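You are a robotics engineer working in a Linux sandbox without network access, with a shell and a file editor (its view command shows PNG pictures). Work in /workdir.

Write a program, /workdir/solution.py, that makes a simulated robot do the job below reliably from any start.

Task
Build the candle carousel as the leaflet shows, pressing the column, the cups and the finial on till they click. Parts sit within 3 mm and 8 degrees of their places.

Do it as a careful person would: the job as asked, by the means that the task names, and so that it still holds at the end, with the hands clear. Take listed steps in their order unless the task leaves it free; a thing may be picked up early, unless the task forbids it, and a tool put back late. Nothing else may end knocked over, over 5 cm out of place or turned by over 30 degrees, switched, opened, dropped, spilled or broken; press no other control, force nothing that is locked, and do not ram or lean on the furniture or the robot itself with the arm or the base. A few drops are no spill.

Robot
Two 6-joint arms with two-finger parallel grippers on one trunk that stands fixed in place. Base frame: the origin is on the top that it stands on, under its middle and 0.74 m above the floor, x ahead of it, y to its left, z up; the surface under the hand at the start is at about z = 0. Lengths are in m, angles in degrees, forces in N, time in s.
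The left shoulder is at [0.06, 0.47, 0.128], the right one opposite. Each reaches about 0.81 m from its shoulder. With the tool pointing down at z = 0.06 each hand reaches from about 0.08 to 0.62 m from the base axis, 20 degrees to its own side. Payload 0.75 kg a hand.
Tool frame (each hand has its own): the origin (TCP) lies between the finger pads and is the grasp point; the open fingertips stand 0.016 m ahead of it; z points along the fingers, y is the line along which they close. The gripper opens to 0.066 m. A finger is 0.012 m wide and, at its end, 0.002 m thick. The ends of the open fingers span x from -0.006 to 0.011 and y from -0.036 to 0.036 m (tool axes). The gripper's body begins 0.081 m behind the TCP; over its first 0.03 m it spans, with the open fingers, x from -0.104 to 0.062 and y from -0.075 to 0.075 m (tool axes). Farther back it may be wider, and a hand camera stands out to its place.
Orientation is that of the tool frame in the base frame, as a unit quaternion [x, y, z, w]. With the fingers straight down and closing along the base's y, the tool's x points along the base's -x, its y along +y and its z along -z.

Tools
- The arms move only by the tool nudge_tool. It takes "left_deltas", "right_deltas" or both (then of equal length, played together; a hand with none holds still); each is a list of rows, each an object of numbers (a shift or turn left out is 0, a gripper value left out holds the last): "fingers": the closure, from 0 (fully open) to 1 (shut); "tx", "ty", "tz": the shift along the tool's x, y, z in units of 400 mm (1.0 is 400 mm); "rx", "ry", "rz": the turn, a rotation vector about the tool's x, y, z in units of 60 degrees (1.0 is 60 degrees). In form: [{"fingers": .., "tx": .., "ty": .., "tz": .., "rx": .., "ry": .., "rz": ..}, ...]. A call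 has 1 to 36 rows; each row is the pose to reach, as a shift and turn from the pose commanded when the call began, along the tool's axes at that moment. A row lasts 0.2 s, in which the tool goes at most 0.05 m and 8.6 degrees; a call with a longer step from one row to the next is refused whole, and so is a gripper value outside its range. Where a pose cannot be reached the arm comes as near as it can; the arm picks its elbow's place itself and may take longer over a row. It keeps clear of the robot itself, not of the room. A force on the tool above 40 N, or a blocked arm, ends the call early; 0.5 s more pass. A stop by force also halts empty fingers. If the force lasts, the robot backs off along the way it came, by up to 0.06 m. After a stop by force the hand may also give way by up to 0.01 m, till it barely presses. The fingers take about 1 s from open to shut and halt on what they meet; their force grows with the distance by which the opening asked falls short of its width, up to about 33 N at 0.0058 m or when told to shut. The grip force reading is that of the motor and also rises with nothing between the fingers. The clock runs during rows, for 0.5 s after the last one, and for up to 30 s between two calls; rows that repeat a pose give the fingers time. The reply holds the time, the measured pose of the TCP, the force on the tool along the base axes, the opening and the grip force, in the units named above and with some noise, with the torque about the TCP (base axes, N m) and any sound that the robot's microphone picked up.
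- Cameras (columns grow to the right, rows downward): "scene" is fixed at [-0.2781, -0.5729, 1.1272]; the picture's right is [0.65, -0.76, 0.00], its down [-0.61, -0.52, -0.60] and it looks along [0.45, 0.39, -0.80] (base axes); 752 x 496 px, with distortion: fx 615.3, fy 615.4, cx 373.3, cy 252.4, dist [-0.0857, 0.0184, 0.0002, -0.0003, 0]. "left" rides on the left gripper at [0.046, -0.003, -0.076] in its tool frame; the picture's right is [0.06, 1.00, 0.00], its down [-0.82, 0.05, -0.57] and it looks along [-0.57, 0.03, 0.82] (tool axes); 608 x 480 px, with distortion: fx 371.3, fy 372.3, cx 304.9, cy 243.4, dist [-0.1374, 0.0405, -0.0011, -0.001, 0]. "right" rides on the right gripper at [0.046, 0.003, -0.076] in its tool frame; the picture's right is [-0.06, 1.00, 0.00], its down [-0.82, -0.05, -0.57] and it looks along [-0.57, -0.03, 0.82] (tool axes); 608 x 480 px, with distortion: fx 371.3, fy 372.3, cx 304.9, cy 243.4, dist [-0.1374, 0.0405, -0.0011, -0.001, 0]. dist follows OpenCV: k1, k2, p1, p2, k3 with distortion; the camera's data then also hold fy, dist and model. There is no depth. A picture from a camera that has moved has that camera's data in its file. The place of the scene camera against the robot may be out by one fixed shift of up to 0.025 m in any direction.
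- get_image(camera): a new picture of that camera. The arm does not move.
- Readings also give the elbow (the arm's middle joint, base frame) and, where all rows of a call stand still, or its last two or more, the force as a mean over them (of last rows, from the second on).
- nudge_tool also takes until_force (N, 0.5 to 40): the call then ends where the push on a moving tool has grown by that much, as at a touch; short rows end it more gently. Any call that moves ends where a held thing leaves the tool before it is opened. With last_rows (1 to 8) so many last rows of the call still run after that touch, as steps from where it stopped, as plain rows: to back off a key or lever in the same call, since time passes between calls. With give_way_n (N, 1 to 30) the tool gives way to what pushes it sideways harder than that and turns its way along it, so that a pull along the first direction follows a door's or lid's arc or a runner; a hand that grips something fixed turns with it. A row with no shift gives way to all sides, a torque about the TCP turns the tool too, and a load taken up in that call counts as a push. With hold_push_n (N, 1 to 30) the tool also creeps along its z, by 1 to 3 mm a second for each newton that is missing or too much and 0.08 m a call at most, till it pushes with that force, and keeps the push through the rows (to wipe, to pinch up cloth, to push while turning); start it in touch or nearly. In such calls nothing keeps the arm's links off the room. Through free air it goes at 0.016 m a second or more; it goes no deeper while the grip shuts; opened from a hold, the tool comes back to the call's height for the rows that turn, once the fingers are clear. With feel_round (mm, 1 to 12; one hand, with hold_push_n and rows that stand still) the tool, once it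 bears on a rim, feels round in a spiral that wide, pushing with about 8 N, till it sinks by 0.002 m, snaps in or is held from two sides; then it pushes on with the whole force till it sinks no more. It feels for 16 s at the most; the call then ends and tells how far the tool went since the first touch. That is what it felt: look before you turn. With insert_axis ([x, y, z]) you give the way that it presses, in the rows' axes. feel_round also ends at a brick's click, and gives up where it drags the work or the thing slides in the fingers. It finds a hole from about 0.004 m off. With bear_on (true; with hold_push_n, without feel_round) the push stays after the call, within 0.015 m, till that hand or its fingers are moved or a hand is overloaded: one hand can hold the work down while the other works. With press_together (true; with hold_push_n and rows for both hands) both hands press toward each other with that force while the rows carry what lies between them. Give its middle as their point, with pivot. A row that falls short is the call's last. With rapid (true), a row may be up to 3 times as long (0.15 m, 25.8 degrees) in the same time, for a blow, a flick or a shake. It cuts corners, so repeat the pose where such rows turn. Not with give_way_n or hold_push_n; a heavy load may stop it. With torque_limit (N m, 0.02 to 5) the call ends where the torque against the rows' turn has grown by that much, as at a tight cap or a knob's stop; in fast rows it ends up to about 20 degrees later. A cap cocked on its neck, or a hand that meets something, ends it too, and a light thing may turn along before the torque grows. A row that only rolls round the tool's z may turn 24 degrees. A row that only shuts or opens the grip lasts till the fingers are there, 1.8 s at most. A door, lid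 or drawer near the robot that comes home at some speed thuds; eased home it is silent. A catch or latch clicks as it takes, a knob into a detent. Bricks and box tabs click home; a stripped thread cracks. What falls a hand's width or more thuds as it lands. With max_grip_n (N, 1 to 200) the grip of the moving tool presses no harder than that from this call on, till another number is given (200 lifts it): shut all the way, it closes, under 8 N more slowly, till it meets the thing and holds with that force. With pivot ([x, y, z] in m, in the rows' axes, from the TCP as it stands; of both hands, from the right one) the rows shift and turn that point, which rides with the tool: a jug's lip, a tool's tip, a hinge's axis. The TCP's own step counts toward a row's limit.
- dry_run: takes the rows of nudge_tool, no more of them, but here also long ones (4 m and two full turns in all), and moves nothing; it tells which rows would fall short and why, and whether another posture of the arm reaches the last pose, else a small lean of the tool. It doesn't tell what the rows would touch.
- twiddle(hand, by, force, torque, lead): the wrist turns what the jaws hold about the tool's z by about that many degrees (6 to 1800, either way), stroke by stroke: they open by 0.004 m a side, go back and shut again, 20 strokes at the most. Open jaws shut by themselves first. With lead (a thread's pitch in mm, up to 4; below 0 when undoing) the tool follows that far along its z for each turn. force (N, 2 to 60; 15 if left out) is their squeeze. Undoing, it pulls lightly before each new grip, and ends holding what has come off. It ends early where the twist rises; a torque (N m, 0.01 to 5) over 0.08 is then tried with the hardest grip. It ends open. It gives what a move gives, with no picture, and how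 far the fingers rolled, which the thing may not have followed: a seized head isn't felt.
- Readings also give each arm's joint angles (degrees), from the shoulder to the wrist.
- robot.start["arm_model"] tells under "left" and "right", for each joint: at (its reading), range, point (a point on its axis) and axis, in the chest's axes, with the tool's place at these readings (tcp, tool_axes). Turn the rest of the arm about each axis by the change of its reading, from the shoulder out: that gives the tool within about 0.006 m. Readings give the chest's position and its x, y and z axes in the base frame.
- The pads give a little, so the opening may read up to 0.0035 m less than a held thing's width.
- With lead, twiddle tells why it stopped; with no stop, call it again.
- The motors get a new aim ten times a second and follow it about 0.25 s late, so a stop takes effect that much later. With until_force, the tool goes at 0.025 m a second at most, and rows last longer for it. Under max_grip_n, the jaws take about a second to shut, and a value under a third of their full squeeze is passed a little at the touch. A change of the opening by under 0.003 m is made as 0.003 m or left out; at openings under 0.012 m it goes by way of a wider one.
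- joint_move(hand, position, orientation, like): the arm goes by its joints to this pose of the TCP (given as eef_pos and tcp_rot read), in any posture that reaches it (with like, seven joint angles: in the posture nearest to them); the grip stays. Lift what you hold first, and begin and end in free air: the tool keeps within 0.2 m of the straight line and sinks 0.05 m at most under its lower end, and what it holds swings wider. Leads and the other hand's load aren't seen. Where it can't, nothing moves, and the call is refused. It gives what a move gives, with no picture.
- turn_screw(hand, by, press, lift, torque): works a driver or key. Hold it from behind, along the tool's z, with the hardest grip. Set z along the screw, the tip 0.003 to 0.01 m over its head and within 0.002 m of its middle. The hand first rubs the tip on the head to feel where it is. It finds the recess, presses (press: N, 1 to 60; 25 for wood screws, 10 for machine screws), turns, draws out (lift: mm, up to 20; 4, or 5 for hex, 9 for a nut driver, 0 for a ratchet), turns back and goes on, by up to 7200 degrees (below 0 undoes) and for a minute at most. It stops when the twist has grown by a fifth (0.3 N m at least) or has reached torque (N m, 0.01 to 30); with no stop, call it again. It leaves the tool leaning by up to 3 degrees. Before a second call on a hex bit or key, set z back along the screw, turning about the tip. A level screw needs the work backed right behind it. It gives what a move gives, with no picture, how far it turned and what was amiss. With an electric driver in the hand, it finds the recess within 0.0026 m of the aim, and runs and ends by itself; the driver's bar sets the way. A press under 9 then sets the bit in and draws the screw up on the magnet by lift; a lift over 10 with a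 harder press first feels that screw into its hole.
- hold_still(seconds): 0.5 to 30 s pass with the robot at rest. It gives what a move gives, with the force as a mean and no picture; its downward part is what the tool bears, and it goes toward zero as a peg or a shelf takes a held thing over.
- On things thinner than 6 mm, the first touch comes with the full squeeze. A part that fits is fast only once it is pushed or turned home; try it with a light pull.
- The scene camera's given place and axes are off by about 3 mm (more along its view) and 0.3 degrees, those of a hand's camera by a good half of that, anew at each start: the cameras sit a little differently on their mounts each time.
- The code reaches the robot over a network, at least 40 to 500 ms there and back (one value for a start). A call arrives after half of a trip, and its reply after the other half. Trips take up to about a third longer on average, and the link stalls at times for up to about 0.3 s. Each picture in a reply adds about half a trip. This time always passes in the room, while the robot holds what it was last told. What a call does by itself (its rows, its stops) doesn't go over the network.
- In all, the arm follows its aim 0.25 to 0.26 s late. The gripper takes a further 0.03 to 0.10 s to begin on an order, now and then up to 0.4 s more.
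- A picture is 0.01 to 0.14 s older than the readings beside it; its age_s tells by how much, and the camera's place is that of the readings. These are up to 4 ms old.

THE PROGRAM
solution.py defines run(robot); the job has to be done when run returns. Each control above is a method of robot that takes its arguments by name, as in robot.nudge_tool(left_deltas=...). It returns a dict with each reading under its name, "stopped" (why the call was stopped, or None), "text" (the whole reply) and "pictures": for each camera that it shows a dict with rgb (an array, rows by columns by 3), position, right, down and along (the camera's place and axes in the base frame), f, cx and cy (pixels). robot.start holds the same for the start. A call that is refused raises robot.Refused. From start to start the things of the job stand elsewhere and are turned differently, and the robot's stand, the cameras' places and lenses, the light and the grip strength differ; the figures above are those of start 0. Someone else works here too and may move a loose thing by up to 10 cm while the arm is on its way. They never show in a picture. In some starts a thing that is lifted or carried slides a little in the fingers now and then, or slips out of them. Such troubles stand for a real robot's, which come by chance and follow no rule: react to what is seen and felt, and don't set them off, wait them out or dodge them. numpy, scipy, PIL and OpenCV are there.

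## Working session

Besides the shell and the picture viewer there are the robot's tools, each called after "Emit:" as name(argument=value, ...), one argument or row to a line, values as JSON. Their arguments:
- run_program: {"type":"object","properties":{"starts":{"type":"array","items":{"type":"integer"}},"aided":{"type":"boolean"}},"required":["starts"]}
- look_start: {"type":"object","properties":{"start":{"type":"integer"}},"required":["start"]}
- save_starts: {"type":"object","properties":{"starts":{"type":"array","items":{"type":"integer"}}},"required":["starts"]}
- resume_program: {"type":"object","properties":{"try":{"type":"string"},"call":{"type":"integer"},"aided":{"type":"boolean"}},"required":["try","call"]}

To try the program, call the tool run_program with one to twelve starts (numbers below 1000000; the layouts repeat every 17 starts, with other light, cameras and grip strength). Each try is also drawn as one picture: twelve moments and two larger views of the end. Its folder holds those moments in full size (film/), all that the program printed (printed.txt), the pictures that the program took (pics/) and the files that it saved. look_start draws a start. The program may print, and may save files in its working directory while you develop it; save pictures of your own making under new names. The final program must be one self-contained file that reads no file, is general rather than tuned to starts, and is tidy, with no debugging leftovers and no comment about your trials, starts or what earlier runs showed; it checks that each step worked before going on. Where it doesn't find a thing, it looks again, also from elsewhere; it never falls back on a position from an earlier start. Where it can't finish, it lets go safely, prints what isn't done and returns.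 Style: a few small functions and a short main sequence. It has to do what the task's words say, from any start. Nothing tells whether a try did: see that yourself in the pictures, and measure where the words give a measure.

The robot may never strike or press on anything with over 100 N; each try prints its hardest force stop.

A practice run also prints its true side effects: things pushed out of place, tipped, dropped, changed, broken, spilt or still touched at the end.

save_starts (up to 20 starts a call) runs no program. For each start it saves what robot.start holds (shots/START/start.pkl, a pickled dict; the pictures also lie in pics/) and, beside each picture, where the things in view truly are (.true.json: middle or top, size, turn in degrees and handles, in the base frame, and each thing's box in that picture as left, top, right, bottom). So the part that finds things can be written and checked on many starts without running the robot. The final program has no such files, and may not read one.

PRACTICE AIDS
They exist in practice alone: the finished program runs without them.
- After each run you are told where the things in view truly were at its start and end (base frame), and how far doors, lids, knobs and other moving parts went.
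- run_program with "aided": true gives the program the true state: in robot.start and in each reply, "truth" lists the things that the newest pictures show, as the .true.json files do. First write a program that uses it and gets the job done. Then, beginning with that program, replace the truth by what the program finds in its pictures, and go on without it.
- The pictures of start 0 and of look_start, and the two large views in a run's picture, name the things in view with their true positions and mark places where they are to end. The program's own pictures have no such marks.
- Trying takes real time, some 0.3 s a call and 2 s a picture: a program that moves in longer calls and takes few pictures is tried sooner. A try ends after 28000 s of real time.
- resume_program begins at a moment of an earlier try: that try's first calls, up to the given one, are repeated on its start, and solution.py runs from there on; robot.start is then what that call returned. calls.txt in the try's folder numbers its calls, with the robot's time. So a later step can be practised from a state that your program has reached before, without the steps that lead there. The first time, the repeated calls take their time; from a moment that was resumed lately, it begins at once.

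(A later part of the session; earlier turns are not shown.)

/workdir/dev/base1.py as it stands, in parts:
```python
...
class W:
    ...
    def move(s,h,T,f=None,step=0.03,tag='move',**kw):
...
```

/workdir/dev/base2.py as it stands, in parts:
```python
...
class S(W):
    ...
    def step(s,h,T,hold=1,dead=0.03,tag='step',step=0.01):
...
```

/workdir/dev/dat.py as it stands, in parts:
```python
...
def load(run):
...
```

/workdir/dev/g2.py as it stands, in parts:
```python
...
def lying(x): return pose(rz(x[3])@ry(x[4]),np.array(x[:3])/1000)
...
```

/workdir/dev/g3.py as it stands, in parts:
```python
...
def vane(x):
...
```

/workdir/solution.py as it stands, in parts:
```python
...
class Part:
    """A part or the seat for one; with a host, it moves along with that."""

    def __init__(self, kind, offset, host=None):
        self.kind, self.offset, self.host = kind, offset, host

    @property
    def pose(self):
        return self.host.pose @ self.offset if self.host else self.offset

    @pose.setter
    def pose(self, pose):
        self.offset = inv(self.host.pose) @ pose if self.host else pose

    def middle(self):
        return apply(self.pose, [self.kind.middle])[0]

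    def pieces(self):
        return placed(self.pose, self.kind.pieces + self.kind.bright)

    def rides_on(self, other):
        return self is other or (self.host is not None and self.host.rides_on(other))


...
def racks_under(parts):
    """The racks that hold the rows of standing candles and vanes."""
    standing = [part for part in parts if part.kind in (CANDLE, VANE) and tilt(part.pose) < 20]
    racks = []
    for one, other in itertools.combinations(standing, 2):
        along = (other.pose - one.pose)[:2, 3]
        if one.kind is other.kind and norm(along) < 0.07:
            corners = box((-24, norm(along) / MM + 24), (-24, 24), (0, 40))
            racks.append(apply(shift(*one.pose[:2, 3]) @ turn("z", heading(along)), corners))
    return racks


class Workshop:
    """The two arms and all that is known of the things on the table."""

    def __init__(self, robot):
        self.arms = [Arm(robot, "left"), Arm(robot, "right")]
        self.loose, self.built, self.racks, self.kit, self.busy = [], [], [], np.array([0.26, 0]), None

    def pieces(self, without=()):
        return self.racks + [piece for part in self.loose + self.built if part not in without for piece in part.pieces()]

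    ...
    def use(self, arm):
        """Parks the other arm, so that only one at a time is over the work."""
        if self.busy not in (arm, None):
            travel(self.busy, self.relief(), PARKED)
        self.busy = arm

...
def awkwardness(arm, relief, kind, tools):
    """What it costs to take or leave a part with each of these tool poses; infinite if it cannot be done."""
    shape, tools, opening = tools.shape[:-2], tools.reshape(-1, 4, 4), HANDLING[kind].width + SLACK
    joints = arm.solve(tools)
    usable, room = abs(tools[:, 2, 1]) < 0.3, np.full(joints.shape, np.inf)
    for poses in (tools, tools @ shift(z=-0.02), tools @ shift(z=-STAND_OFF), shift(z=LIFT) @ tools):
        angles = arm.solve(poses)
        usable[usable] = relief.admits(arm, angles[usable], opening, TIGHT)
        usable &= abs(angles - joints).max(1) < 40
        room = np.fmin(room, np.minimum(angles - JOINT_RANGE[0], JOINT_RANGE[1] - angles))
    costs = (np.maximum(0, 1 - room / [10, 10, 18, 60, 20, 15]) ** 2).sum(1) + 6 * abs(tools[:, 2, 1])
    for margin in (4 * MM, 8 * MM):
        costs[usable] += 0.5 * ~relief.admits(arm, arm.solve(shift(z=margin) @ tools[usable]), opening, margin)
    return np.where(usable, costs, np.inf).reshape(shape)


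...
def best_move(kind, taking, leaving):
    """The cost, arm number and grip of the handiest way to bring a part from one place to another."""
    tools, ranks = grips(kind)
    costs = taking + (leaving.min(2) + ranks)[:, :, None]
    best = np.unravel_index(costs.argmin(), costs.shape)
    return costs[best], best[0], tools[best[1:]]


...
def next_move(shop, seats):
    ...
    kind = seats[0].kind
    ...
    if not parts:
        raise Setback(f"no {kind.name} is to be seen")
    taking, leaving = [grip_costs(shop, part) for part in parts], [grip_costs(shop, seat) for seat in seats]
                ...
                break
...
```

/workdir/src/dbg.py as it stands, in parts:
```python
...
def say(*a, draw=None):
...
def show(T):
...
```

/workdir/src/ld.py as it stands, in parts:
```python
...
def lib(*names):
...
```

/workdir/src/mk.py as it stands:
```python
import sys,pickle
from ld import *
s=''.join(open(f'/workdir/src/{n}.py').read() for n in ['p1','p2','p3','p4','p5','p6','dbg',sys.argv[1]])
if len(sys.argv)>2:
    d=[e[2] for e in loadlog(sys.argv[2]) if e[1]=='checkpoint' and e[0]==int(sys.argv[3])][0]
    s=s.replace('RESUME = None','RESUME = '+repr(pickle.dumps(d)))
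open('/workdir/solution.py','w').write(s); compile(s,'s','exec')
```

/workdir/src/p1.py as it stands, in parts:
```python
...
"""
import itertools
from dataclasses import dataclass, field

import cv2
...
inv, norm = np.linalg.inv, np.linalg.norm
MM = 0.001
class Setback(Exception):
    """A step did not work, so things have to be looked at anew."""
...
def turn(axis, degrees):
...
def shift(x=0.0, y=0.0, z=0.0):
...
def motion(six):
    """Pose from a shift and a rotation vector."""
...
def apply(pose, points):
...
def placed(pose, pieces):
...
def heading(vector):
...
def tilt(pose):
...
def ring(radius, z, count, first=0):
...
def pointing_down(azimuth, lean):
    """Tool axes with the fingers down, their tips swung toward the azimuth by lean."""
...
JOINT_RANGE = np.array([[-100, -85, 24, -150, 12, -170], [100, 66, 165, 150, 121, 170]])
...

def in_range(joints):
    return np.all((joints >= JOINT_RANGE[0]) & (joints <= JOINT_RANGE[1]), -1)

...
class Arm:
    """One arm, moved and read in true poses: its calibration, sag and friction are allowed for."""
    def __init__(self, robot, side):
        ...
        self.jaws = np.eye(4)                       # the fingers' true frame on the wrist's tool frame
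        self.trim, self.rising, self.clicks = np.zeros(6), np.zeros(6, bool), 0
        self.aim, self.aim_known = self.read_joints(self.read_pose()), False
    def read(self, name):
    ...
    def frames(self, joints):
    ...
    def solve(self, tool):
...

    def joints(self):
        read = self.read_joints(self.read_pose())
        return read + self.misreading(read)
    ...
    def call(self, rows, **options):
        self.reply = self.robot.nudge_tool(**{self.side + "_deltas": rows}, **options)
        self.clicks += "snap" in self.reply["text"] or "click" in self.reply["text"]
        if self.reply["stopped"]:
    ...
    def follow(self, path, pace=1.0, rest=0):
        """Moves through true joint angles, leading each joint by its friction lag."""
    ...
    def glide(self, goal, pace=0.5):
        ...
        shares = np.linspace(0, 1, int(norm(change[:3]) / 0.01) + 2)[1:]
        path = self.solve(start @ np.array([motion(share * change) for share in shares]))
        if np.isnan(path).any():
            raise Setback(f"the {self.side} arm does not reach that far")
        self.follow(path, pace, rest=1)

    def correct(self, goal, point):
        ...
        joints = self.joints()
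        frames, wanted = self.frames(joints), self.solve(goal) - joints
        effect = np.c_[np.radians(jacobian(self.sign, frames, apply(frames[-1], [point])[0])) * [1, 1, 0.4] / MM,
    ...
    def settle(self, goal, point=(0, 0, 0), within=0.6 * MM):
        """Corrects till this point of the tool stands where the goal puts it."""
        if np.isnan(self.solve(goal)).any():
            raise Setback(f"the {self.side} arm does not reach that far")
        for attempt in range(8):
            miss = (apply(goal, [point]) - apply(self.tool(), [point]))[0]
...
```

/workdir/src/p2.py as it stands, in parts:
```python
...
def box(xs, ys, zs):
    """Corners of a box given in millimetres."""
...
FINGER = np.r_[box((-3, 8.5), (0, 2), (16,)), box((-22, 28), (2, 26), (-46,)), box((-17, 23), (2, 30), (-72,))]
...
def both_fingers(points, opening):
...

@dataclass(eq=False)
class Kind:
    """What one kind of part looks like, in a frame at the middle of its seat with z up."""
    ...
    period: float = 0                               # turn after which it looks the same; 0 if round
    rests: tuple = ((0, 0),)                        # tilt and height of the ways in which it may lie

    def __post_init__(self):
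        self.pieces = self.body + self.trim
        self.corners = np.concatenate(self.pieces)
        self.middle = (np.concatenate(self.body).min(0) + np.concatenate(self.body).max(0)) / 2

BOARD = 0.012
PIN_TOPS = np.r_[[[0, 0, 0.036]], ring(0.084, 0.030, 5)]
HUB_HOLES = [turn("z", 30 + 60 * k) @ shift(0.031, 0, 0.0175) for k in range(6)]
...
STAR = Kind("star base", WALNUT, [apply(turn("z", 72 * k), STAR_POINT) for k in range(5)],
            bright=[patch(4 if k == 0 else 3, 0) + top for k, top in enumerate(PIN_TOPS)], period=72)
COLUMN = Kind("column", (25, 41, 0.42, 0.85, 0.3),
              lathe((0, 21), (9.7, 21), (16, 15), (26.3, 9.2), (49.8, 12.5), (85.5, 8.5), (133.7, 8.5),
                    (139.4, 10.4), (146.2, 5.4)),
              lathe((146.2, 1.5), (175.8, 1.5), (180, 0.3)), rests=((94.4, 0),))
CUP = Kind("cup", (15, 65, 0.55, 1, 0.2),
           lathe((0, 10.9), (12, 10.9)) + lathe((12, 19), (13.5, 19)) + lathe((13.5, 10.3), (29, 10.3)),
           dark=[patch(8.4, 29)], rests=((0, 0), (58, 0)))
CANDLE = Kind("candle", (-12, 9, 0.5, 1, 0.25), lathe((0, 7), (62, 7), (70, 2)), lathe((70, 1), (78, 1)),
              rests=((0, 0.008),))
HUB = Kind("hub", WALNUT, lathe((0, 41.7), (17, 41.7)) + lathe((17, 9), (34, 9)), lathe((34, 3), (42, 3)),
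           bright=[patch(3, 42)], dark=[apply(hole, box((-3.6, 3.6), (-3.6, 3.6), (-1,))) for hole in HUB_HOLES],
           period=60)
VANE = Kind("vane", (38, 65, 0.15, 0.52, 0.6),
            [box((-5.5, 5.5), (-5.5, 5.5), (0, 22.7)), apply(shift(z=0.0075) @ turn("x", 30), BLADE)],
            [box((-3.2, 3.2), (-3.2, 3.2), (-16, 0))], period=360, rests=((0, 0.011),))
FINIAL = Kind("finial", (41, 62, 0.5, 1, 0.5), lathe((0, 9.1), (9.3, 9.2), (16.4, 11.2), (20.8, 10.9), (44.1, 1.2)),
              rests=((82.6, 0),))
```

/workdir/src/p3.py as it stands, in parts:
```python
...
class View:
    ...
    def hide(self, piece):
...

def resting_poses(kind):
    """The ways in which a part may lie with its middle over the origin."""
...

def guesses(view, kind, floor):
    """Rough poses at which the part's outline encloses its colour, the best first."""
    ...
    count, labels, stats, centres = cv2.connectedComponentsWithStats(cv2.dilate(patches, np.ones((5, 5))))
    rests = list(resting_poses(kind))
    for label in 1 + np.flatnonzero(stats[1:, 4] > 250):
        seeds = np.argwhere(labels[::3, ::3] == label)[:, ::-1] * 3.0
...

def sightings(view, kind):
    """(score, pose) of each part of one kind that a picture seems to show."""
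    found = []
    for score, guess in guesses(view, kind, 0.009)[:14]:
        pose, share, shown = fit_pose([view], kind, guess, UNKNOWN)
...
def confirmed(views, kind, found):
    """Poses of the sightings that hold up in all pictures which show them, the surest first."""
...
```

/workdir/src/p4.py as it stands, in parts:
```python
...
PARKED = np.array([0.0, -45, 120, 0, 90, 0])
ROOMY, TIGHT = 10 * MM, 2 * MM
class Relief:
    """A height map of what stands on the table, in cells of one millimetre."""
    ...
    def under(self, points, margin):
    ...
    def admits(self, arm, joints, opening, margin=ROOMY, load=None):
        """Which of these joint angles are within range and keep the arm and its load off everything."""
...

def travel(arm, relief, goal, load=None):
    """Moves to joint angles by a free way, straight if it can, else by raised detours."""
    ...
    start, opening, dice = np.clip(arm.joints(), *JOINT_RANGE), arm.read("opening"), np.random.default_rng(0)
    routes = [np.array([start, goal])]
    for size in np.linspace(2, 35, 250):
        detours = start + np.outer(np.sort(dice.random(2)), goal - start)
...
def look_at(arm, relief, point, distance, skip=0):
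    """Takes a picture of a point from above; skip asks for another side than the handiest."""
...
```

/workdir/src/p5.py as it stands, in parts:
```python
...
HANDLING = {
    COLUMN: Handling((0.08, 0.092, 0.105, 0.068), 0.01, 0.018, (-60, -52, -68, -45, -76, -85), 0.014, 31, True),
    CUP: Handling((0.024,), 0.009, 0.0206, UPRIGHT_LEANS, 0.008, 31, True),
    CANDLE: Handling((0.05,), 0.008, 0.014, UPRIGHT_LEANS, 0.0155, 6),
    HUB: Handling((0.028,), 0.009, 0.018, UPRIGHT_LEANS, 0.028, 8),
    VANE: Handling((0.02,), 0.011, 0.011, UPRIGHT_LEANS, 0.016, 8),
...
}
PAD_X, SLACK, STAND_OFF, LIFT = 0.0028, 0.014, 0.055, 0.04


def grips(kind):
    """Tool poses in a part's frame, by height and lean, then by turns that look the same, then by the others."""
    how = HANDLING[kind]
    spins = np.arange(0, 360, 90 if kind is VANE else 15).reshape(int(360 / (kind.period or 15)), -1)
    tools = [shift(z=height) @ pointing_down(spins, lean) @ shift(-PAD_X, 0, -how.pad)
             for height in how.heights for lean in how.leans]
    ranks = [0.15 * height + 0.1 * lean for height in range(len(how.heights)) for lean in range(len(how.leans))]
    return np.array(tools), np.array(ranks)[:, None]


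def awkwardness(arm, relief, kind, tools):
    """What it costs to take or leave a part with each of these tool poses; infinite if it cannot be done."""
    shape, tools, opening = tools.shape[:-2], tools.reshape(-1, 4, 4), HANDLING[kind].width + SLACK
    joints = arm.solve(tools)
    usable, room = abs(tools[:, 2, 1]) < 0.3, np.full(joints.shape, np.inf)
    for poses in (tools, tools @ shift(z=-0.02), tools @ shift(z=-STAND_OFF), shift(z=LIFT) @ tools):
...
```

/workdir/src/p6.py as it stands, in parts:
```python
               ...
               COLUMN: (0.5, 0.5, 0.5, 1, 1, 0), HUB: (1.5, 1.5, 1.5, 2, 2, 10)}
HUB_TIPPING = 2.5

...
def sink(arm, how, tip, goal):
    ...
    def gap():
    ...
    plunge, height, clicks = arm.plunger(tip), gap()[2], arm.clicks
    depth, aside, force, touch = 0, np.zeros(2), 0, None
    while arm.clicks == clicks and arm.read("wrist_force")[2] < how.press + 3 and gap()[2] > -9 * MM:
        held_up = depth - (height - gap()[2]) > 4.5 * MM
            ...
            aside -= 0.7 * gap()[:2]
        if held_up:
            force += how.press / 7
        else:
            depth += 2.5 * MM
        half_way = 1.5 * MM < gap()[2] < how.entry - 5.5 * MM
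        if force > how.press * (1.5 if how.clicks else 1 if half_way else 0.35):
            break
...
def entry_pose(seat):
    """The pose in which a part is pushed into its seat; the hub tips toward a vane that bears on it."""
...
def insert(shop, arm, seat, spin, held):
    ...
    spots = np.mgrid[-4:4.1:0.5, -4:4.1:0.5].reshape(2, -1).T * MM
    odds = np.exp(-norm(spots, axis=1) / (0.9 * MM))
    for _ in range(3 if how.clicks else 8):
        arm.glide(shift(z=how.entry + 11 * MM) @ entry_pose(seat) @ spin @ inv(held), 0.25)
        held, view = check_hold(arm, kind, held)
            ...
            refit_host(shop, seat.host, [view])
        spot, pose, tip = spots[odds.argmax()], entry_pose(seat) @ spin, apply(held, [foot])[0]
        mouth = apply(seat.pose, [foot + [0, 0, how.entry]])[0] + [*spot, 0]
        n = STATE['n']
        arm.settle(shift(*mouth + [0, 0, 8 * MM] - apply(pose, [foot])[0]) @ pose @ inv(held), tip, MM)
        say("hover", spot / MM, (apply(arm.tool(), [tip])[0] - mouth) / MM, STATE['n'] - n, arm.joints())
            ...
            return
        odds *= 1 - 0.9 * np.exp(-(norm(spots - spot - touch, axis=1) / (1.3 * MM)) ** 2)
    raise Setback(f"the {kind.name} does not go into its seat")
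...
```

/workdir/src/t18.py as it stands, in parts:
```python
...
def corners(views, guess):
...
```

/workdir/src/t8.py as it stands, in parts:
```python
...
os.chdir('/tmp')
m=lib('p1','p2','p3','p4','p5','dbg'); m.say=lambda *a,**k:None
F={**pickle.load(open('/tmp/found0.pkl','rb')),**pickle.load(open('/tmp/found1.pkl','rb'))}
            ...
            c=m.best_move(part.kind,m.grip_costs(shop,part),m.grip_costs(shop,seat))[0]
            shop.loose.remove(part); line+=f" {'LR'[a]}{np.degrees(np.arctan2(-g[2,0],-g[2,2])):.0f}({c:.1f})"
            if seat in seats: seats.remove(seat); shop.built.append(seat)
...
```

View /tmp/a.png

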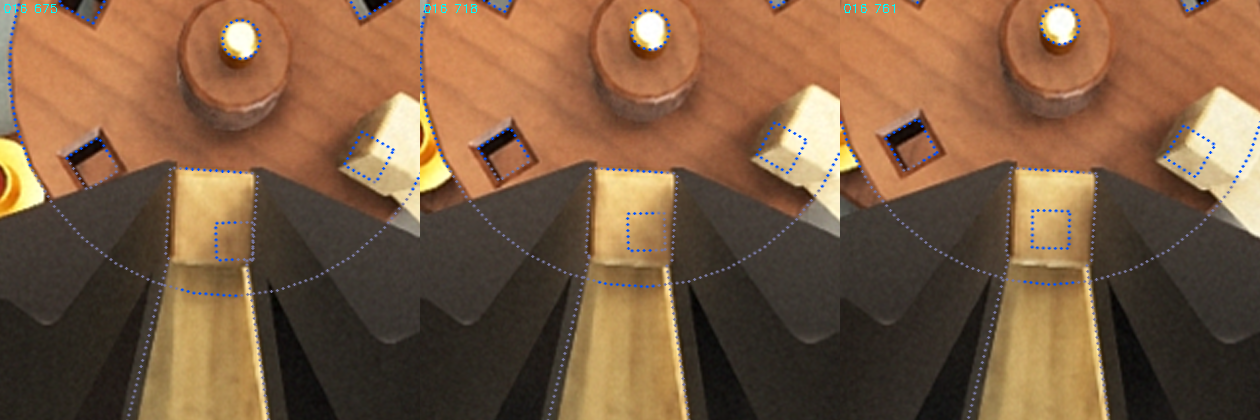

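```bash
cd /workdir/src; python - <<'E'
s=open('p5.py').read()
a=s.index('def grips('); b=s.index('def awkwardness')
s=s[:a]+'''def grips(kind):
    """Tool poses in a part's frame, by height and lean, then by turns that look the same, then by the others.

    Their ranks are worse where the camera looks along the part's axis or a vane's blade hides its peg."""
    how = HANDLING[kind]
    spins = np.arange(0, 360, 90 if kind is VANE else 15).reshape(int(360 / (kind.period or 15)), -1)
    tools = np.array([shift(z=height) @ pointing_down(spins, lean) @ shift(-PAD_X, 0, -how.pad)
                      for height in how.heights for lean in how.leans])
    ranks = [[0.15 * height + 0.1 * lean] for height in range(len(how.heights)) for lean in range(len(how.leans))]
    x, y, z = np.moveaxis(apply(tools[:, 0], [CAMERA])[..., 0, :], -1, 0)
    blind = np.clip(1.5 - np.hypot(x, y) / z / 0.25, 0, 1)
    return tools, ranks + (3 * np.maximum(blind, x > 0.01) if kind is VANE else 0.7 * blind)


'''+s[b:]
s=s.replace("PAD_X, SLACK, STAND_OFF, LIFT = 0.0028, 0.014, 0.055, 0.04","PAD_X, SLACK, STAND_OFF, LIFT = 0.0028, 0.014, 0.055, 0.04\nCAMERA = (0.046, 0, -0.076)")
open('p5.py','w').write(s)
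s=open('t8.py').read()
s=s.replace("'p5','dbg'","'p5','p6','dbg'").replace("""line+=f" {'LR'[a]}{np.degrees(np.arctan2(-g[2,0],-g[2,2])):.0f}({c:.1f})\"""","""line+=f" {'LR'[a]}{np.degrees(np.arctan2(-g[2,0],-g[2,2])):.0f}"+(f"/{m.heading(g[:,1])+0.01:.0f}" if part.kind is m.VANE else '')+f"({c:.1f})\"""")
open('t8.py','w').write(s)
E
ls /tmp/found*.pkl; (OMP_NUM_THREADS=1 python t8.py 0 1 2 3 8 > /tmp/o0 2>&1 & OMP_NUM_THREADS=1 python t8.py 4 5 6 7 > /tmp/o1 2>&1; wait); cat /tmp/o0 /tmp/o1 | grep -E "start|vane|finial|rror"
```

```text
/tmp/found0.pkl
/tmp/found1.pkl
008_start103 [0.3 0. ]
   vane R30/0(1.3) R30/0(1.3) R30/180(1.3) L45/0(1.4) L15/0(1.2) L30/0(1.2) 1 s
   finial !no hand can bring a finial to its seat 2 s
009_start206 [ 0.3 -0. ]
   vane L30/180(1.1) L30/0(1.2) L45/0(1.4) R15/180(1.0) R15/180(0.9) R15/0(0.9) 1 s
   finial !no hand can bring a finial to its seat 2 s
009_start224 [ 0.3 -0.1]
   vane L30/0(1.2) L45/180(1.5) R15/0(1.0) L45/90(0.8) R0/90(0.7) R0/90(0.7) 2 s
   finial R-55(0.4) 0 s
009_start242 [0.3 0. ]
   vane R30/0(1.2) R30/0(1.2) R30/180(1.2) L45/0(1.4) L15/0(1.2) L15/0(1.0) 2 s
   finial L65(1.5) 0 s
009_start332 [0.3 0. ]
   vane R30/0(1.2) L30/0(1.2) R45/180(1.6) R30/180(1.2) L45/180(1.4) L15/180(1.1) 2 s
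   finial !no hand can bring a finial to its seat 3 s
009_start260 [0.3 0. ]
   vane R30/0(1.3) R30/0(1.2) R30/180(1.3) L45/0(1.4) L15/0(1.0) L15/0(1.0) 1 s
   finial !no hand can bring a finial to its seat 2 s
009_start278 [0.3 0.1]
   vane R45/180(1.4)*[392.  72.] R45/0(1.7) L0/90(0.9) L0/90(1.0) L15/0(1.3) R45/180(1.4) L15/180(0.9) 2 s
   finial !no hand can bring a finial to its seat 2 s
009_start296 [ 0.3 -0. ]
   vane L30/180(1.2) L30/180(1.4) R30/0(1.0) R30/180(1.1) R15/180(0.9) !no hand can bring a vane to its seat 2 s
   finial L55(0.1) 0 s
009_start314 [0.3 0. ]
   vane R30/0(1.2) L30/0(1.1) R45/180(1.5) R30/180(1.1) L15/180(1.1)*[269. -28.] R-15/90(3.6) L15/180(1.0) 2 s
   finial !no hand can bring a finial to its seat 2 s
```

```bash
cd /workdir/src; python - <<'E'
s=open('p6.py').read()
s=s.replace('''    depth, aside, force, touch = 0, np.zeros(2), 0, None
''','''    depth, aside, force, touch, waits = 0, np.zeros(2), 0, None, 4
''')
s=s.replace('''        if held_up:
            force += how.press / 7
        else:
''','''        if held_up:
            force += how.press / 7
        elif touch is None and waits and gap()[2] < how.entry + 5 * MM and norm(gap()[:2]) > 0.7 * MM:
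            waits -= 1
        else:
''')
s=s.replace('''    odds = np.exp(-norm(spots, axis=1) / (0.9 * MM))
''','''    odds, caught = np.exp(-norm(spots, axis=1) / MM), lambda spot: np.exp(-(norm(spots - spot, axis=1) / CAPTURE) ** 4)
''')
s=s.replace("spot, pose, tip = spots[odds.argmax()], entry_pose(seat) @ spin, apply(held, [foot])[0]","spot = max(spots, key=lambda spot: caught(spot) @ odds)\n        pose, tip = entry_pose(seat) @ spin, apply(held, [foot])[0]")
s=s.replace("odds *= 1 - 0.9 * np.exp(-(norm(spots - spot - touch, axis=1) / (1.3 * MM)) ** 2)","odds *= 1 - 0.85 * caught(spot + touch)")
s=s.replace("HUB_TIPPING = 2.5","HUB_TIPPING, CAPTURE = 2.5, 1.5 * MM")
s=s.replace("[0, 0, 8 * MM] - apply(pose","[0, 0, 10 * MM] - apply(pose").replace("how.entry + 11 * MM","how.entry + 12 * MM")
open('p6.py','w').write(s)
E
python mk.py x3 014_start0 597
```

```text
(no output)
```

Emit:
resume_program(
  try="014_start0",
  call=597,
  aided=true,
)

```text
start 0: the program ran to its end; ended at 1188 s after 222 calls; force stops 0; side effects: none; picture: runs/017_start0/film.png
truly, at the start (base frame, m): star base middle [0.337, -0.042, 0.03], turned -90.0 degrees; carousel candle middle [0.303, 0.321, 0.059], turned -90.0 degrees; carousel candle middle [0.303, 0.277, 0.059], turned -90.0 degrees; carousel candle middle [0.303, 0.233, 0.059], turned -90.0 degrees; carousel candle middle [0.303, 0.189, 0.059], turned -90.0 degrees; carousel candle middle [0.303, 0.145, 0.059], turned -90.0 degrees; fan hub middle [0.468, -0.177, 0.033], turned -90.0 degrees; fan vane middle [0.443, 0.32, 0.041], turned 0.0 degrees; fan vane middle [0.443, 0.258, 0.041], turned 0.0 degrees; fan vane middle [0.443, 0.196, 0.041], turned 0.0 degrees; fan vane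 middle [0.443, -0.28, 0.041], turned 0.0 degrees; fan vane middle [0.443, -0.342, 0.041], turned 0.0 degrees; fan vane middle [0.443, -0.404, 0.041], turned 0.0 degrees; centre column middle [0.394, 0.115, 0.027], turned -168.0 degrees; candle cup middle [0.166, -0.192, 0.015], turned 157.0 degrees; candle cup middle [0.371, -0.212, 0.027], turned 55.0 degrees
truly, at the end (base frame, m): star base middle [0.336, -0.042, 0.03], turned -90.0 degrees; carousel candle middle [0.354, 0.039, 0.086], turned -24.0 degrees; carousel candle middle [0.26, 0.009, 0.086], turned 18.0 degrees; carousel candle middle [0.258, -0.09, 0.086], turned -30.0 degrees; carousel candle middle [0.411, -0.042, 0.086], turned 156.0 degrees; carousel candle middle [0.352, -0.121, 0.086], turned -50.0 degrees; fan hub middle [0.327, -0.042, 0.207], turned 144.0 degrees; fan vane middle [0.263, -0.071, 0.208], turned -156.0 degrees; fan vane middle [0.27, 0.0, 0.207], turned 144.0 degrees; fan vane middle [0.442, 0.197, 0.041], turned 0.0 degrees; fan vane middle [0.335, 0.029, 0.205], turned 84.0 degrees; fan vane middle [0.392, -0.013, 0.204], turned 24.0 degrees; fan vane middle [0.385, -0.083, 0.205], turned -36.0 degrees; centre column middle [0.327, -0.042, 0.124], turned 40.0 degrees; candle cup middle [0.354, 0.038, 0.049], turned -126.0 degrees; candle cup middle [0.353, -0.122, 0.049], turned 37.0 degrees
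```

```bash
cd /workdir/src; grep -vE "down|refit|spy|grasp|closed|checkp|host|hold" ../runs/017_start0/say.txt | cut -c1-150 | sed 's/^\(.*hover \[[^]]*\] \[[^]]*\]\).*/\1/' | tail -48
```

```text
[598 0s] MOVE vane left from [402.9 323.4  39.3] t3.6@-33 y0.2 to [301.7 -55.2 204.2] t0.1@-32 y-150.0 True lean 30
[621 938s] hover [0. 0.] [-0.3  0.4  7.2]
[634 952s] touch True [-0.4  0.5]
[639 958s] placed vane 0.94 0.91 [ 0.1 -1.6  0.2] [ 1.   4.1 -2.1]
[639 958s] MOVE vane left from [403.2 261.3  39. ] t3.1@-31 y0.2 to [302.  -24.6 203.8] t0.9@-111 y150.4 True lean 30
[663 994s] hover [0. 0.] [-0.7  1.   6.8]
[684 1017s] touch True [ 0.7 -0.6]
[689 1023s] placed vane 0.94 0.87 [ 0.8  0.8 -0.2] [ 2.4  2.4 -1.2]
[689 1023s] MOVE vane right from [ 406.3 -277.4   38.8] t2.6@-24 y0.1 to [329.4  -8.7 204.2] t2.7@-163 y88.2 True lean 30
[709 1054s] hover [0. 0.] [ 0.6 -0.3 12. ]
[728 1075s] touch True [0.7 0.2]
[733 1081s] placed vane 0.92 0.90 [0.6 1.  1. ] [-0.2  2.7  1.6]
[733 1081s] MOVE vane right from [ 406.6 -339.2   39.2] t2.9@-26 y-0.1 to [357.  -25.5 204.1] t2.5@139 y27.7 True lean 30
[754 1111s] hover [0. 0.] [0.4 0.9 8.2]
[773 1131s] touch True [1.1 0.5]
[778 1137s] placed vane 0.89 0.90 [-0.3 -2.   1.4] [ 1.   4.6 -1.2]
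[778 1137s] MOVE vane right from [ 407.  -401.3   39.2] t2.8@-22 y0.0 to [355.8 -55.9 206.2] t2.5@120 y-31.2 True lean 15
[797 1163s] hover [0. 0.] [ 0.4  0.2 13.7]
[814 1181s] touch True [0.  0.2]
[819 1188s] placed vane 0.93 0.93 [-0.2 -1.4  0.5] [ 0.4  4.2 -2.1]
[819 1188s] Traceback (most recent call last):
  File "solution.py", line 1360, in run
    for seats in steps: fill(shop, seats)
                        ~~~~^^^^^^^^^^^^^
  File "solution.py", line 1276, in fill
    part, seat, number, grip = next_move(shop, seats)
                               ~~~~~~~~~^^^^^^^^^^^^^
  File "solution.py", line 1040, in next_move
    raise Setback(f"no hand can bring a {kind.name} to its seat")
<run_path>.Setback: no hand can bring a vane to its seat
```

```bash
cd /workdir/src; cat > t22.py <<'E'
from ld import *
m=lib('p1','p2'); norm=np.linalg.norm
from scipy.spatial import ConvexHull, Delaunay
for K in (m.COLUMN,m.CUP,m.CANDLE,m.HUB,m.VANE,m.FINIAL):
    lo,hi=K.corners.min(0),K.corners.max(0); P=np.random.rand(200000,3)*(hi-lo)+lo
    ins=np.zeros(len(P),bool)
    for p in K.pieces: e=ConvexHull(p).equations; ins|=(P@e[:,:3].T+e[:,3]).max(1)<0
    com=P[ins].mean(0); C=K.corners-com
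    D=np.random.randn(3000,3); D/=norm(D,axis=1)[:,None]   # up directions
    for it in range(600):
        low=C[(D@C.T).argmin(1)]; g=-low+D*(low*D).sum(1)[:,None]; D=D-0.02*(1-it/620)*g/np.maximum(norm(g,axis=1),1e-4)[:,None]; D/=norm(D,axis=1)[:,None]
    tl=np.degrees(np.arccos(D[:,2])); sp=np.degrees(np.arctan2(D[:,1],-D[:,0]))*(K is m.VANE)
    key=np.c_[(tl/8).round(),(sp/10).round()]; u,inv_,c=np.unique(key,axis=0,return_inverse=True,return_counts=True)
    print(K.name,com*1000,[(round(tl[inv_==i].mean(),1),round(sp[inv_==i].mean()),round(c[i]/3000,2)) for i in range(len(u)) if c[i]>40])
E
OMP_NUM_THREADS=1 python t22.py | sed 's/np.float64//g'; python - <<'E'
import json,glob
for s in (0,5):
    for f in sorted(glob.glob(f'/workdir/shots/{s}/pics/*scene*.true.json')):
        d=json.load(open(f)); d=d if isinstance(d,list) else list(d.values())[0]
        seen=set()
        for t in d:
            if t['name'] not in seen: seen.add(t['name']); print({k:v for k,v in t.items() if k not in('box',)})
    break
E
```

```text
column [-0.02  0.05 50.56] [((0.0), 0, (0.04)), ((94.7), 0, (0.96))]
cup [-0.03  0.   13.95] [((0.0), 0, (0.11)), ((56.1), 0, (0.34)), ((119.2), 0, (0.46)), ((180.0), 0, (0.09))]
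candle [-0.   -0.01 32.9 ] [((0.0), 0, (0.02)), ((90.0), 0, (0.98))]
hub [-0.06 -0.11  9.34] [((0.0), 0, (0.4)), ((90.0), 0, (0.18)), ((147.0), 0, (0.41))]
vane [24.43 -0.04  7.6 ] [((41.2), -72, (0.04)), ((48.6), -79, (0.03)), ((54.5), -83, (0.03)), ((64.3), -90, (0.02)), ((80.8), -98, (0.12)), ((90.0), -180, (0.02)), ((89.9), -100, (0.15)), ((90.0), 100, (0.25)), ((90.0), 180, (0.02)), ((118.6), 90, (0.03)), ((135.8), 79, (0.01)), ((145.7), 71, (0.18)), ((150.5), 68, (0.02))]
finial [-0.   -0.03 16.71] [((0.0), 0, (0.06)), ((82.7), 0, (0.43)), ((93.9), 0, (0.19)), ((112.5), 0, (0.32))]Traceback (most recent call last):
  File "<stdin>", line 6, in <module>
TypeError: 'float' object is not iterable
```

```bash
cd /workdir/src; cp p5.py p5_v2.py; cp p6.py p6_v2.py; python - <<'E'
s=open('p1.py').read()
s=s.replace("import itertools\nfrom dataclasses import dataclass, field\n","import contextlib\nimport copy\nimport functools\nimport itertools\nfrom dataclasses import dataclass, field\n")
s=s.replace("self.trim, self.rising, self.clicks = np.zeros(6), np.zeros(6, bool), 0","self.trim, self.rising = np.zeros(6), np.zeros(6, bool)\n        self.load, self.clicked = None, False       # the part in the hand, posed in the tool frame")
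s=s.replace('''self.clicks += "snap" in''','''self.clicked |= "snap" in''')
s=s.replace('''def in_range(joints):
    return np.all((joints >= JOINT_RANGE[0]) & (joints <= JOINT_RANGE[1]), -1)''','''def in_range(joints, leeway=0):
    return np.all((joints >= JOINT_RANGE[0] - leeway) & (joints <= JOINT_RANGE[1] + leeway), -1)''')
s=s.replace('''    def joints(self):
''','''    def reach(self, tools):
        joints = self.solve(tools)
        if not in_range(joints, 3).all():
            raise Setback(f"the {self.side} arm does not reach that far")
        return joints

    def joints(self):
''')
s=s.replace('''        path = self.solve(start @ np.array([motion(share * change) for share in shares]))
        if np.isnan(path).any():
            raise Setback(f"the {self.side} arm does not reach that far")
        self.follow(path, pace, rest=1)''','''        self.follow(self.reach(start @ np.array([motion(share * change) for share in shares])), pace, rest=1)''')
s=s.replace('''        if np.isnan(self.solve(goal)).any():
            raise Setback(f"the {self.side} arm does not reach that far")
''','')
s=s.replace("frames, wanted = self.frames(joints), self.solve(goal) - joints","frames, wanted = self.frames(joints), self.reach(goal) - joints")
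open('p1.py','w').write(s)

s=open('p2.py').read()
s=s.replace('''    rests: tuple = ((0, 0),)                        # tilt and height of the ways in which it may lie
''','''    rests: tuple = ((0, 0, 0),)                     # tilt, spin and height of the ways in which the kit holds it
    tumbles: tuple = ()                             # the same for all ways in which it can lie on a flat top
''')
s=s.replace("rests=((94.4, 0),))","rests=((94.4, 0, 0),), tumbles=lying(94.4, 0))")
s=s.replace("rests=((0, 0), (58, 0)))","rests=lying(0, 58), tumbles=lying(0, 58, 119, 180))")
s=s.replace("rests=((0, 0.008),))","rests=((0, 0, 0.008),), tumbles=lying(90, 0))")
s=s.replace("period=60)","period=60, tumbles=lying(0, 147))")
s=s.replace("period=360, rests=((0, 0.011),))","period=360, rests=((0, 0, 0.011),),\n            tumbles=((90, 100, 0), (90, -100, 0), (146, 71, 0), (38, -70, 0)))")
s=s.replace("rests=((82.6, 0),))","rests=lying(82.6), tumbles=lying(82.6, 0, 112.5))")
s=s.replace("rests=((94.4, 0, 0),)","rests=lying(94.4)")
s=s.replace('''@dataclass(eq=False)
class Kind''','''def lying(*tilts):
    return tuple((lean, 0, 0) for lean in tilts)


@dataclass(eq=False)
class Kind''')
s=s.replace('''        self.corners = np.concatenate(self.pieces)
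''','''        self.corners, self.skin = np.concatenate(self.pieces), skin(self.pieces, 6 * MM)
''')
open('p2.py','w').write(s)

s=open('p3.py').read()
a=s.index('def resting_poses'); b=s.index('    found, ',0) if 0 else s.index('def guesses')
s=s[:a]+'''def at_rest(kind, rest, yaw):
    """The pose of a part that lies in one of its ways with its middle over the origin."""
    lean, spin, height = rest
    pose = turn("z", yaw) @ turn("y", lean) @ turn("z", spin) @ shift(*-kind.middle)
    return shift(z=height - apply(pose, kind.corners)[:, 2].min()) @ pose


'''+s[b:]
s=s.replace("def guesses(view, kind, floor):","def guesses(view, kind, rests, floor):")
s=s.replace("    rests = list(resting_poses(kind))\n","    rests = [at_rest(kind, rest, yaw) for rest in rests\n             for yaw in np.arange(0, 360 if rest[0] % 180 else kind.period or 1, 10)]\n")
s=s.replace('''def sightings(view, kind):
    """(score, pose) of each part of one kind that a picture seems to show."""
    found = []
    for score, guess in guesses(view, kind, 0.009)[:14]:''','''def sightings(view, kind, rests, floor=0.009):
    """(score, pose) of each part of one kind that a picture seems to show."""
    found = []
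    for score, guess in guesses(view, kind, rests, floor)[:14]:''')
open('p3.py','w').write(s)

s=open('p4.py').read()
s=s.replace('''def travel(arm, relief, goal, load=None):''','''def travel(arm, relief, goal):''')
s=s.replace('''    routes = [np.array([start, goal])]
''','''    routes, load = [np.array([start, goal])], arm.load and arm.load.skin()
''')
open('p4.py','w').write(s)
E
cat > p5.py <<'E'


# ------------------------------------------------------------ the workshop

STOCK = {COLUMN: 1, CUP: 5, CANDLE: 5, HUB: 1, VANE: 6, FINIAL: 1}
BOARD_EDGES, LEAFLET = (-0.122, 0.2), 0.213     # along x from the star's place on the board


class Part:
    """A part or the seat for one; with a host, it moves along with that."""

    def __init__(self, kind, offset, host=None):
        self.kind, self.offset, self.host = kind, offset, host

    @property
    def pose(self):
        return self.host.pose @ self.offset if self.host else self.offset

    @pose.setter
    def pose(self, pose):
        self.offset = inv(self.host.pose) @ pose if self.host else pose

    def middle(self):
        return apply(self.pose, [self.kind.middle])[0]

    def pieces(self):
        return placed(self.pose, self.kind.pieces + self.kind.bright)

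    def skin(self):
        return apply(self.pose, self.kind.skin)

    def floor(self):
        return min(BOARD, self.skin()[:, 2].min())

    def rides_on(self, other):
        return self is other or (self.host is not None and self.host.rides_on(other))


def leaflet_steps(star):
    """The seats on the star base, step by step."""
    column = Part(COLUMN, shift(z=0.022), star)
    cups = [Part(CUP, shift(*top[:2], 0.022), star) for top in PIN_TOPS[1:]]
    hub = Part(HUB, shift(z=0.152), column)
    return [[column], cups, [Part(CANDLE, shift(z=0.0135), cup) for cup in cups], [hub],
            [Part(VANE, hole, hub) for hole in HUB_HOLES], [Part(FINIAL, shift(z=0.034), hub)]]


def loose_part(kind, pose):
    """A part at this pose; a round one is turned so that its y axis is level."""
    return Part(kind, pose if kind.period else shift(*pose[:3, 3]) @ turn("z", heading(pose[:, 2])) @ turn("y", tilt(pose)))


def racks_under(parts):
    """The racks that hold the rows of standing candles and vanes."""
    standing = [part for part in parts if part.kind in (CANDLE, VANE) and tilt(part.pose) < 20]
    racks = []
    for one, other in itertools.combinations(standing, 2):
        along = (other.pose - one.pose)[:2, 3]
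        if one.kind is other.kind and norm(along) < 0.07:
            corners = box((-24, norm(along) / MM + 24), (-24, 24), (0, 40))
            racks.append(apply(shift(*one.pose[:2, 3]) @ turn("z", heading(along)), corners))
    return racks


class Workshop:
    """The two arms and all that is known of the things on the table."""

    def __init__(self, robot):
        self.arms, self.busy = [Arm(robot, "left"), Arm(robot, "right")], None
        self.star = Part(STAR, np.eye(4))
        self.steps = leaflet_steps(self.star)
        self.loose, self.built, self.racks = [], [], []
        self.kit = np.array([0.26, 0])      # where the star stood at first
        self.trouble_spot, self.stumbles, self.dice = None, 0, np.random.default_rng(0)

    def pieces(self, without=()):
        return self.racks + [piece for part in self.loose + self.built if part not in without for piece in part.pieces()]

    def relief(self, without=(), floor=BOARD):
        return Relief(self.pieces(without), floor, self.kit[0] + LEAFLET)

    def lookout(self):
        """A relief that leaves room for things which are not known, or not where they were."""
        towers = [ring(0.05, part.skin()[:, 2].max(), 12) + [*part.middle()[:2], 0] for part in self.built]
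        return Relief(towers + self.pieces(), 0.11, self.kit[0] + LEAFLET)

    def use(self, arm):
        """Parks the other arm, so that only one at a time is over the work."""
        if self.busy not in (arm, None):
            travel(self.busy, self.relief(), PARKED)
        self.busy = arm

    def look(self, point, skip=0):
        """Takes a picture of a point with an empty hand, by preference the one on that side."""
        arm = min(self.arms, key=lambda arm: (arm.load is not None, arm.sign * point[1]))
        self.use(arm)
        return look_at(arm, self.lookout(), point, 0.3, skip)

    def missing(self, kind):
        return STOCK[kind] - sum(part.kind is kind for part in self.loose + self.built + [
            arm.load for arm in self.arms if arm.load])

    def free(self, seats):
        return [seat for seat in seats if seat not in self.built]


def search_spots(shop):
    """Points to look at and from which side, those round the place of the last trouble first."""
    spots = [np.array([x, shop.kit[1] + y, 0.03]) for y in (0.07, 0.2, 0.33, -0.07, -0.2, -0.33, -0.44)
             for x in shop.kit[0] + np.array([-0.09, 0.11])]
    if shop.trouble_spot is not None:
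        near = np.r_[shop.trouble_spot[:2], 0.03]
        yield from [(near, 0), (near, 3)]
        spots.sort(key=lambda spot: norm(spot - near))
    for skip, spot in itertools.product(range(3), spots):
        yield spot + [0.02 * skip, 0.04 * (skip % 2), 0], skip


def search(shop):
    """Looks over the table, from other sides if need be, till no part is missing."""
    views, found, known = [], {kind: [] for kind in STOCK if shop.missing(kind)}, list(shop.loose)
    for spot, skip in search_spots(shop):
        if len(views) != 1 and not any(shop.missing(kind) for kind in found):
            return
        with contextlib.suppress(Setback):
            views.append(shop.look(spot, skip))
            for piece in [piece for part in known + shop.built[1:] for piece in part.pieces()]:
                views[-1].hide(piece)
            shop.loose = list(known)
            for kind in found:
                found[kind] += sightings(views[-1], kind, kind.rests)
                for floor in (0.009, 0.035) if skip or shop.trouble_spot is not None else ():
                    found[kind] += sightings(views[-1], kind, kind.tumbles, floor)
                for part in [loose_part(kind, pose) for pose in confirmed(views, kind, found[kind])]:
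                    if shop.missing(kind) and part.middle()[0] < shop.kit[0] + LEAFLET + 0.02 and all(
                            norm(part.middle() - other.middle()) > 0.02 for other in shop.loose + shop.built[1:]):
                        shop.loose.append(part)
            say("search", spot, skip, [kind.name for kind in found if shop.missing(kind)], [show(p.pose) for p in shop.loose[len(known):]] if known else "")


# ------------------------------------------------------------ choosing moves

@dataclass
class Handling:
    """How a kind of part is taken and fitted."""
    holds: tuple        # millimetres along its axis where the pads take it, and ahead of the tool's origin
    width: float        # its thickness there
    leans: tuple        # angles between the fingers and its axis at which it can be fitted, the best first
    entry: float        # how far it sinks from the first touch to its seat
    press: float        # the hardest push that it gets, in newtons
    clicks: bool = False


LEANS = (0, -15, 15, -30, 30, -45, 45, -60, 60)
HANDLING = {
    COLUMN: Handling(((80, 10), (92, 10), (105, 10), (68, 10)), 0.018, (-60, -52, -68, -45, -76, -85), 0.014, 31, True),
    CUP: Handling(((24, 9), (5, 10)), 0.0206, LEANS[:7], 0.008, 31, True),
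    CANDLE: Handling(((50, 8), (50, 15)), 0.014, LEANS, 0.0155, 6),
    HUB: Handling(((28, 9),), 0.018, LEANS[:7], 0.028, 8),
    VANE: Handling(((19.5, 11), (19, 15)), 0.011, LEANS, 0.016, 8),
    FINIAL: Handling(((18.5, 10),), 0.022, LEANS + (-52, 52, -68, 68), 0.008, 31, True),
}
PAD, CAMERA = np.array([0.0028, 0, 0.011]), np.array([0.046, 0, -0.076])    # in the tool frame
SLACK, STAND_OFF, LIFT = 0.014, 0.055, 0.04
HANDY, UNFIT = 4, 100       # costs below which a move is made at once, and of a grip in which no part can be fitted


def fingers_fit(kind, tool):
    points = apply(tool, np.concatenate(both_fingers(skin([FINGER], 2 * MM), HANDLING[kind].width + 3 * MM)))
    hulls = [ConvexHull(piece).equations for piece in kind.pieces]
    return all((points @ hull[:, :3].T + hull[:, 3]).max(1).min() > 0 for hull in hulls)


@functools.cache
def grips(kind):
    """Tool poses in a part's frame, by hold and lean, then by turns that look the same, then by the others.

    Their ranks are worse where the camera looks along the part's axis or a vane's blade hides its peg."""
    how, tools, ranks = HANDLING[kind], [], []
    spins = np.arange(0, 360, 90 if kind is VANE else 15).reshape(int(360 / (kind.period or 15)), -1)
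    for (number, (height, depth)), lean in itertools.product(enumerate(how.holds), {*how.leans, *range(-165, 181, 15)}):
        tools.append(shift(z=height * MM) @ pointing_down(spins, lean) @ shift(-PAD[0], 0, -depth * MM))
        x, y, z = apply(tools[-1][0], [CAMERA])[:, 0].T
        blind = np.clip(1.5 - np.hypot(x, y) / abs(z) / 0.25, 0, 1)
        rank = 0.15 * number + (0.1 * how.leans.index(lean) if lean in how.leans else UNFIT)
        rank += 3 * np.maximum(blind, x > 0.01) if kind is VANE else 0.7 * blind
        ranks.append(np.where([fingers_fit(kind, tool) for tool in tools[-1][0]], rank, np.inf))
    usable = np.isfinite(ranks).any(1)
    return np.array(tools)[usable], np.array(ranks)[usable]


def awkwardness(arm, relief, kind, tools):
    """What it costs to take or leave a part with each of these tool poses; infinite if it cannot be done."""
    shape, tools, opening = tools.shape[:-2], tools.reshape(-1, 4, 4), HANDLING[kind].width + SLACK
    joints = arm.solve(tools)
    usable, room = abs(tools[:, 2, 1]) < 0.35, np.full(joints.shape, np.inf)
    for poses in (tools, tools @ shift(z=-0.02), tools @ shift(z=-STAND_OFF), shift(z=LIFT) @ tools):
        angles = arm.solve(poses)
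        usable[usable] = relief.admits(arm, angles[usable], opening, TIGHT)
        usable &= abs(angles - joints).max(1) < 40
        room = np.fmin(room, np.minimum(angles - JOINT_RANGE[0], JOINT_RANGE[1] - angles))
    costs = (np.maximum(0, 1 - room / [10, 10, 18, 60, 20, 15]) ** 2).sum(1) + 6 * abs(tools[:, 2, 1])
    for margin in (4 * MM, 8 * MM):
        costs[usable] += 0.5 * ~relief.admits(arm, arm.solve(shift(z=margin) @ tools[usable]), opening, margin)
    return np.where(usable, costs, np.inf).reshape(shape)


def grip_costs(shop, part):
    """The awkwardness of every grip on a part, for both arms; after setbacks, chance makes for other grips."""
    relief, tools = shop.relief([part], part.floor()), part.pose @ grips(part.kind)[0]
    costs = np.array([awkwardness(arm, relief, part.kind, tools) for arm in shop.arms])
    return costs + 0.6 * max(shop.stumbles - 1, 0) * shop.dice.random(costs.shape)


def best_move(kind, taking, leaving, fitting=True):
    """The cost, arm number and grip of the handiest way to bring a part from one place to another."""
    tools, ranks = grips(kind)
    ranks = np.where(np.isfinite(ranks) & (not fitting), 0, np.where(ranks < UNFIT, ranks, np.inf))
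    costs = taking + (leaving.min(2) + ranks)[:, :, None]
    best = np.unravel_index(costs.argmin(), costs.shape)
    return costs[best], best[0], tools[best[1:]]


def resting_places(shop, kind):
    """Free places on the board where a part could be laid down, in random order."""
    relief = shop.relief(floor=0)
    for x, y, yaw in shop.dice.uniform([BOARD_EDGES[0], -0.3, 0], [BOARD_EDGES[1], 0.3, 360], (1200, 3)):
        rest = kind.tumbles[shop.dice.integers(len(kind.tumbles))]
        place = loose_part(kind, shift(*shop.kit + [x, y], BOARD) @ at_rest(kind, rest, yaw))
        span = place.skin()[:, 0] - shop.kit[0]
        if (BOARD_EDGES[0] + 0.02 < span.min() and span.max() < BOARD_EDGES[1] - 0.02
                and relief.under(place.skin(), 2 * ROOMY).max() < 0.005):
            yield place


def detour(shop, later, part, seat, to_beat):
    """The best move of a part to a place from which it can go on to its seat, or at least lies more upright.

    later is the workshop as it will be when the part goes on. Gives the place, the arm's number and the grip."""
    kind, taking, leaving, options = part.kind, grip_costs(shop, part), grip_costs(later, seat), []
    places = [Part(kind, other.offset, other.host) for other in shop.free(sum(shop.steps, []))
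              if other.kind is kind is CANDLE and other is not seat]
    for place in itertools.chain(places, resting_places(later, kind) if np.isfinite(taking).any() else ()):
        first, *move = best_move(kind, taking, grip_costs(shop, place), place.host is not None)
        if np.isfinite(first):
            second = best_move(kind, grip_costs(later, place), leaving)[0]
            if tilt(place.pose) < tilt(part.pose) - 25:
                second = min(second, 20 + tilt(place.pose) / 10)
            options.append((first + second + 3 * norm(place.middle() - part.middle()) + (not place.host), place, *move))
        if sum(option[0] < 20 for option in options) > 11:
            break
    cost, *move = min(options, key=lambda option: option[0], default=[np.inf])
    say("detour", cost, to_beat, len(options))
    return move if cost < to_beat else None


def next_move(shop, seats):
    """Picks a loose part, where it goes, the arm's number and the grip; the hardest move comes first."""
    kind = seats[0].kind
    parts = [part for part in shop.loose if part.kind is kind]
    if not parts:
        raise Setback(f"no {kind.name} is to be seen")
    taking, leaving = [grip_costs(shop, part) for part in parts], [grip_costs(shop, seat) for seat in seats]
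    moves = [[best_move(kind, one, other) for other in leaving] for one in taking]
    costs = np.minimum([[move[0] for move in row] for row in moves], UNFIT)
    pairs = zip(*linear_sum_assignment(costs))
    for p, s in sorted(pairs, key=lambda pair: (kind is VANE and costs[pair] > HANDY, -costs[pair])):
        if move := costs[p, s] > HANDY and detour(shop, shop, parts[p], seats[s], costs[p, s] + 1):
            return parts[p], *move
        if costs[p, s] < UNFIT:
            return parts[p], seats[s], *moves[p][s][1:]
    raise Setback(f"no hand can bring a {kind.name} to its seat")


def finial_moves(shop):
    """A move that brings the finial to a handier place, if the fan or the leaflet would be in the way later."""
    *steps, vanes, (seat,) = shop.steps
    later = copy.copy(shop)
    later.built = [shop.star] + sum(steps, vanes) + [Part(VANE, turn("z", 30) @ vane.offset, vane.host) for vane in vanes]
    for part in [part for part in shop.loose if part.kind is FINIAL]:
        cost = best_move(FINIAL, grip_costs(later, part), grip_costs(later, seat))[0]
        if move := cost > HANDY and detour(shop, later, part, seat, min(cost + 1, 20)):
            yield part, *move


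def fan_turn(shop, seats):
    """By how much the hub has to be turned for a vane to go in handily."""
    hub, costs = seats[0].host, {}
    taking = [grip_costs(shop, part) for part in shop.loose if part.kind is VANE]
    offset = hub.offset
    for angle in sorted(range(-165, 181, 15), key=abs) if taking else ():
        hub.offset = offset @ turn("z", angle)
        leaving = np.min([grip_costs(shop, seat) for seat in seats], axis=0)
        costs[angle] = min(best_move(VANE, one, leaving)[0] for one in taking) + abs(angle) / 60 + bool(angle)
        if costs[0] < HANDY:
            break
    hub.offset = offset
    return min(costs, key=costs.get, default=0)
E
```

```text
(no output)
```

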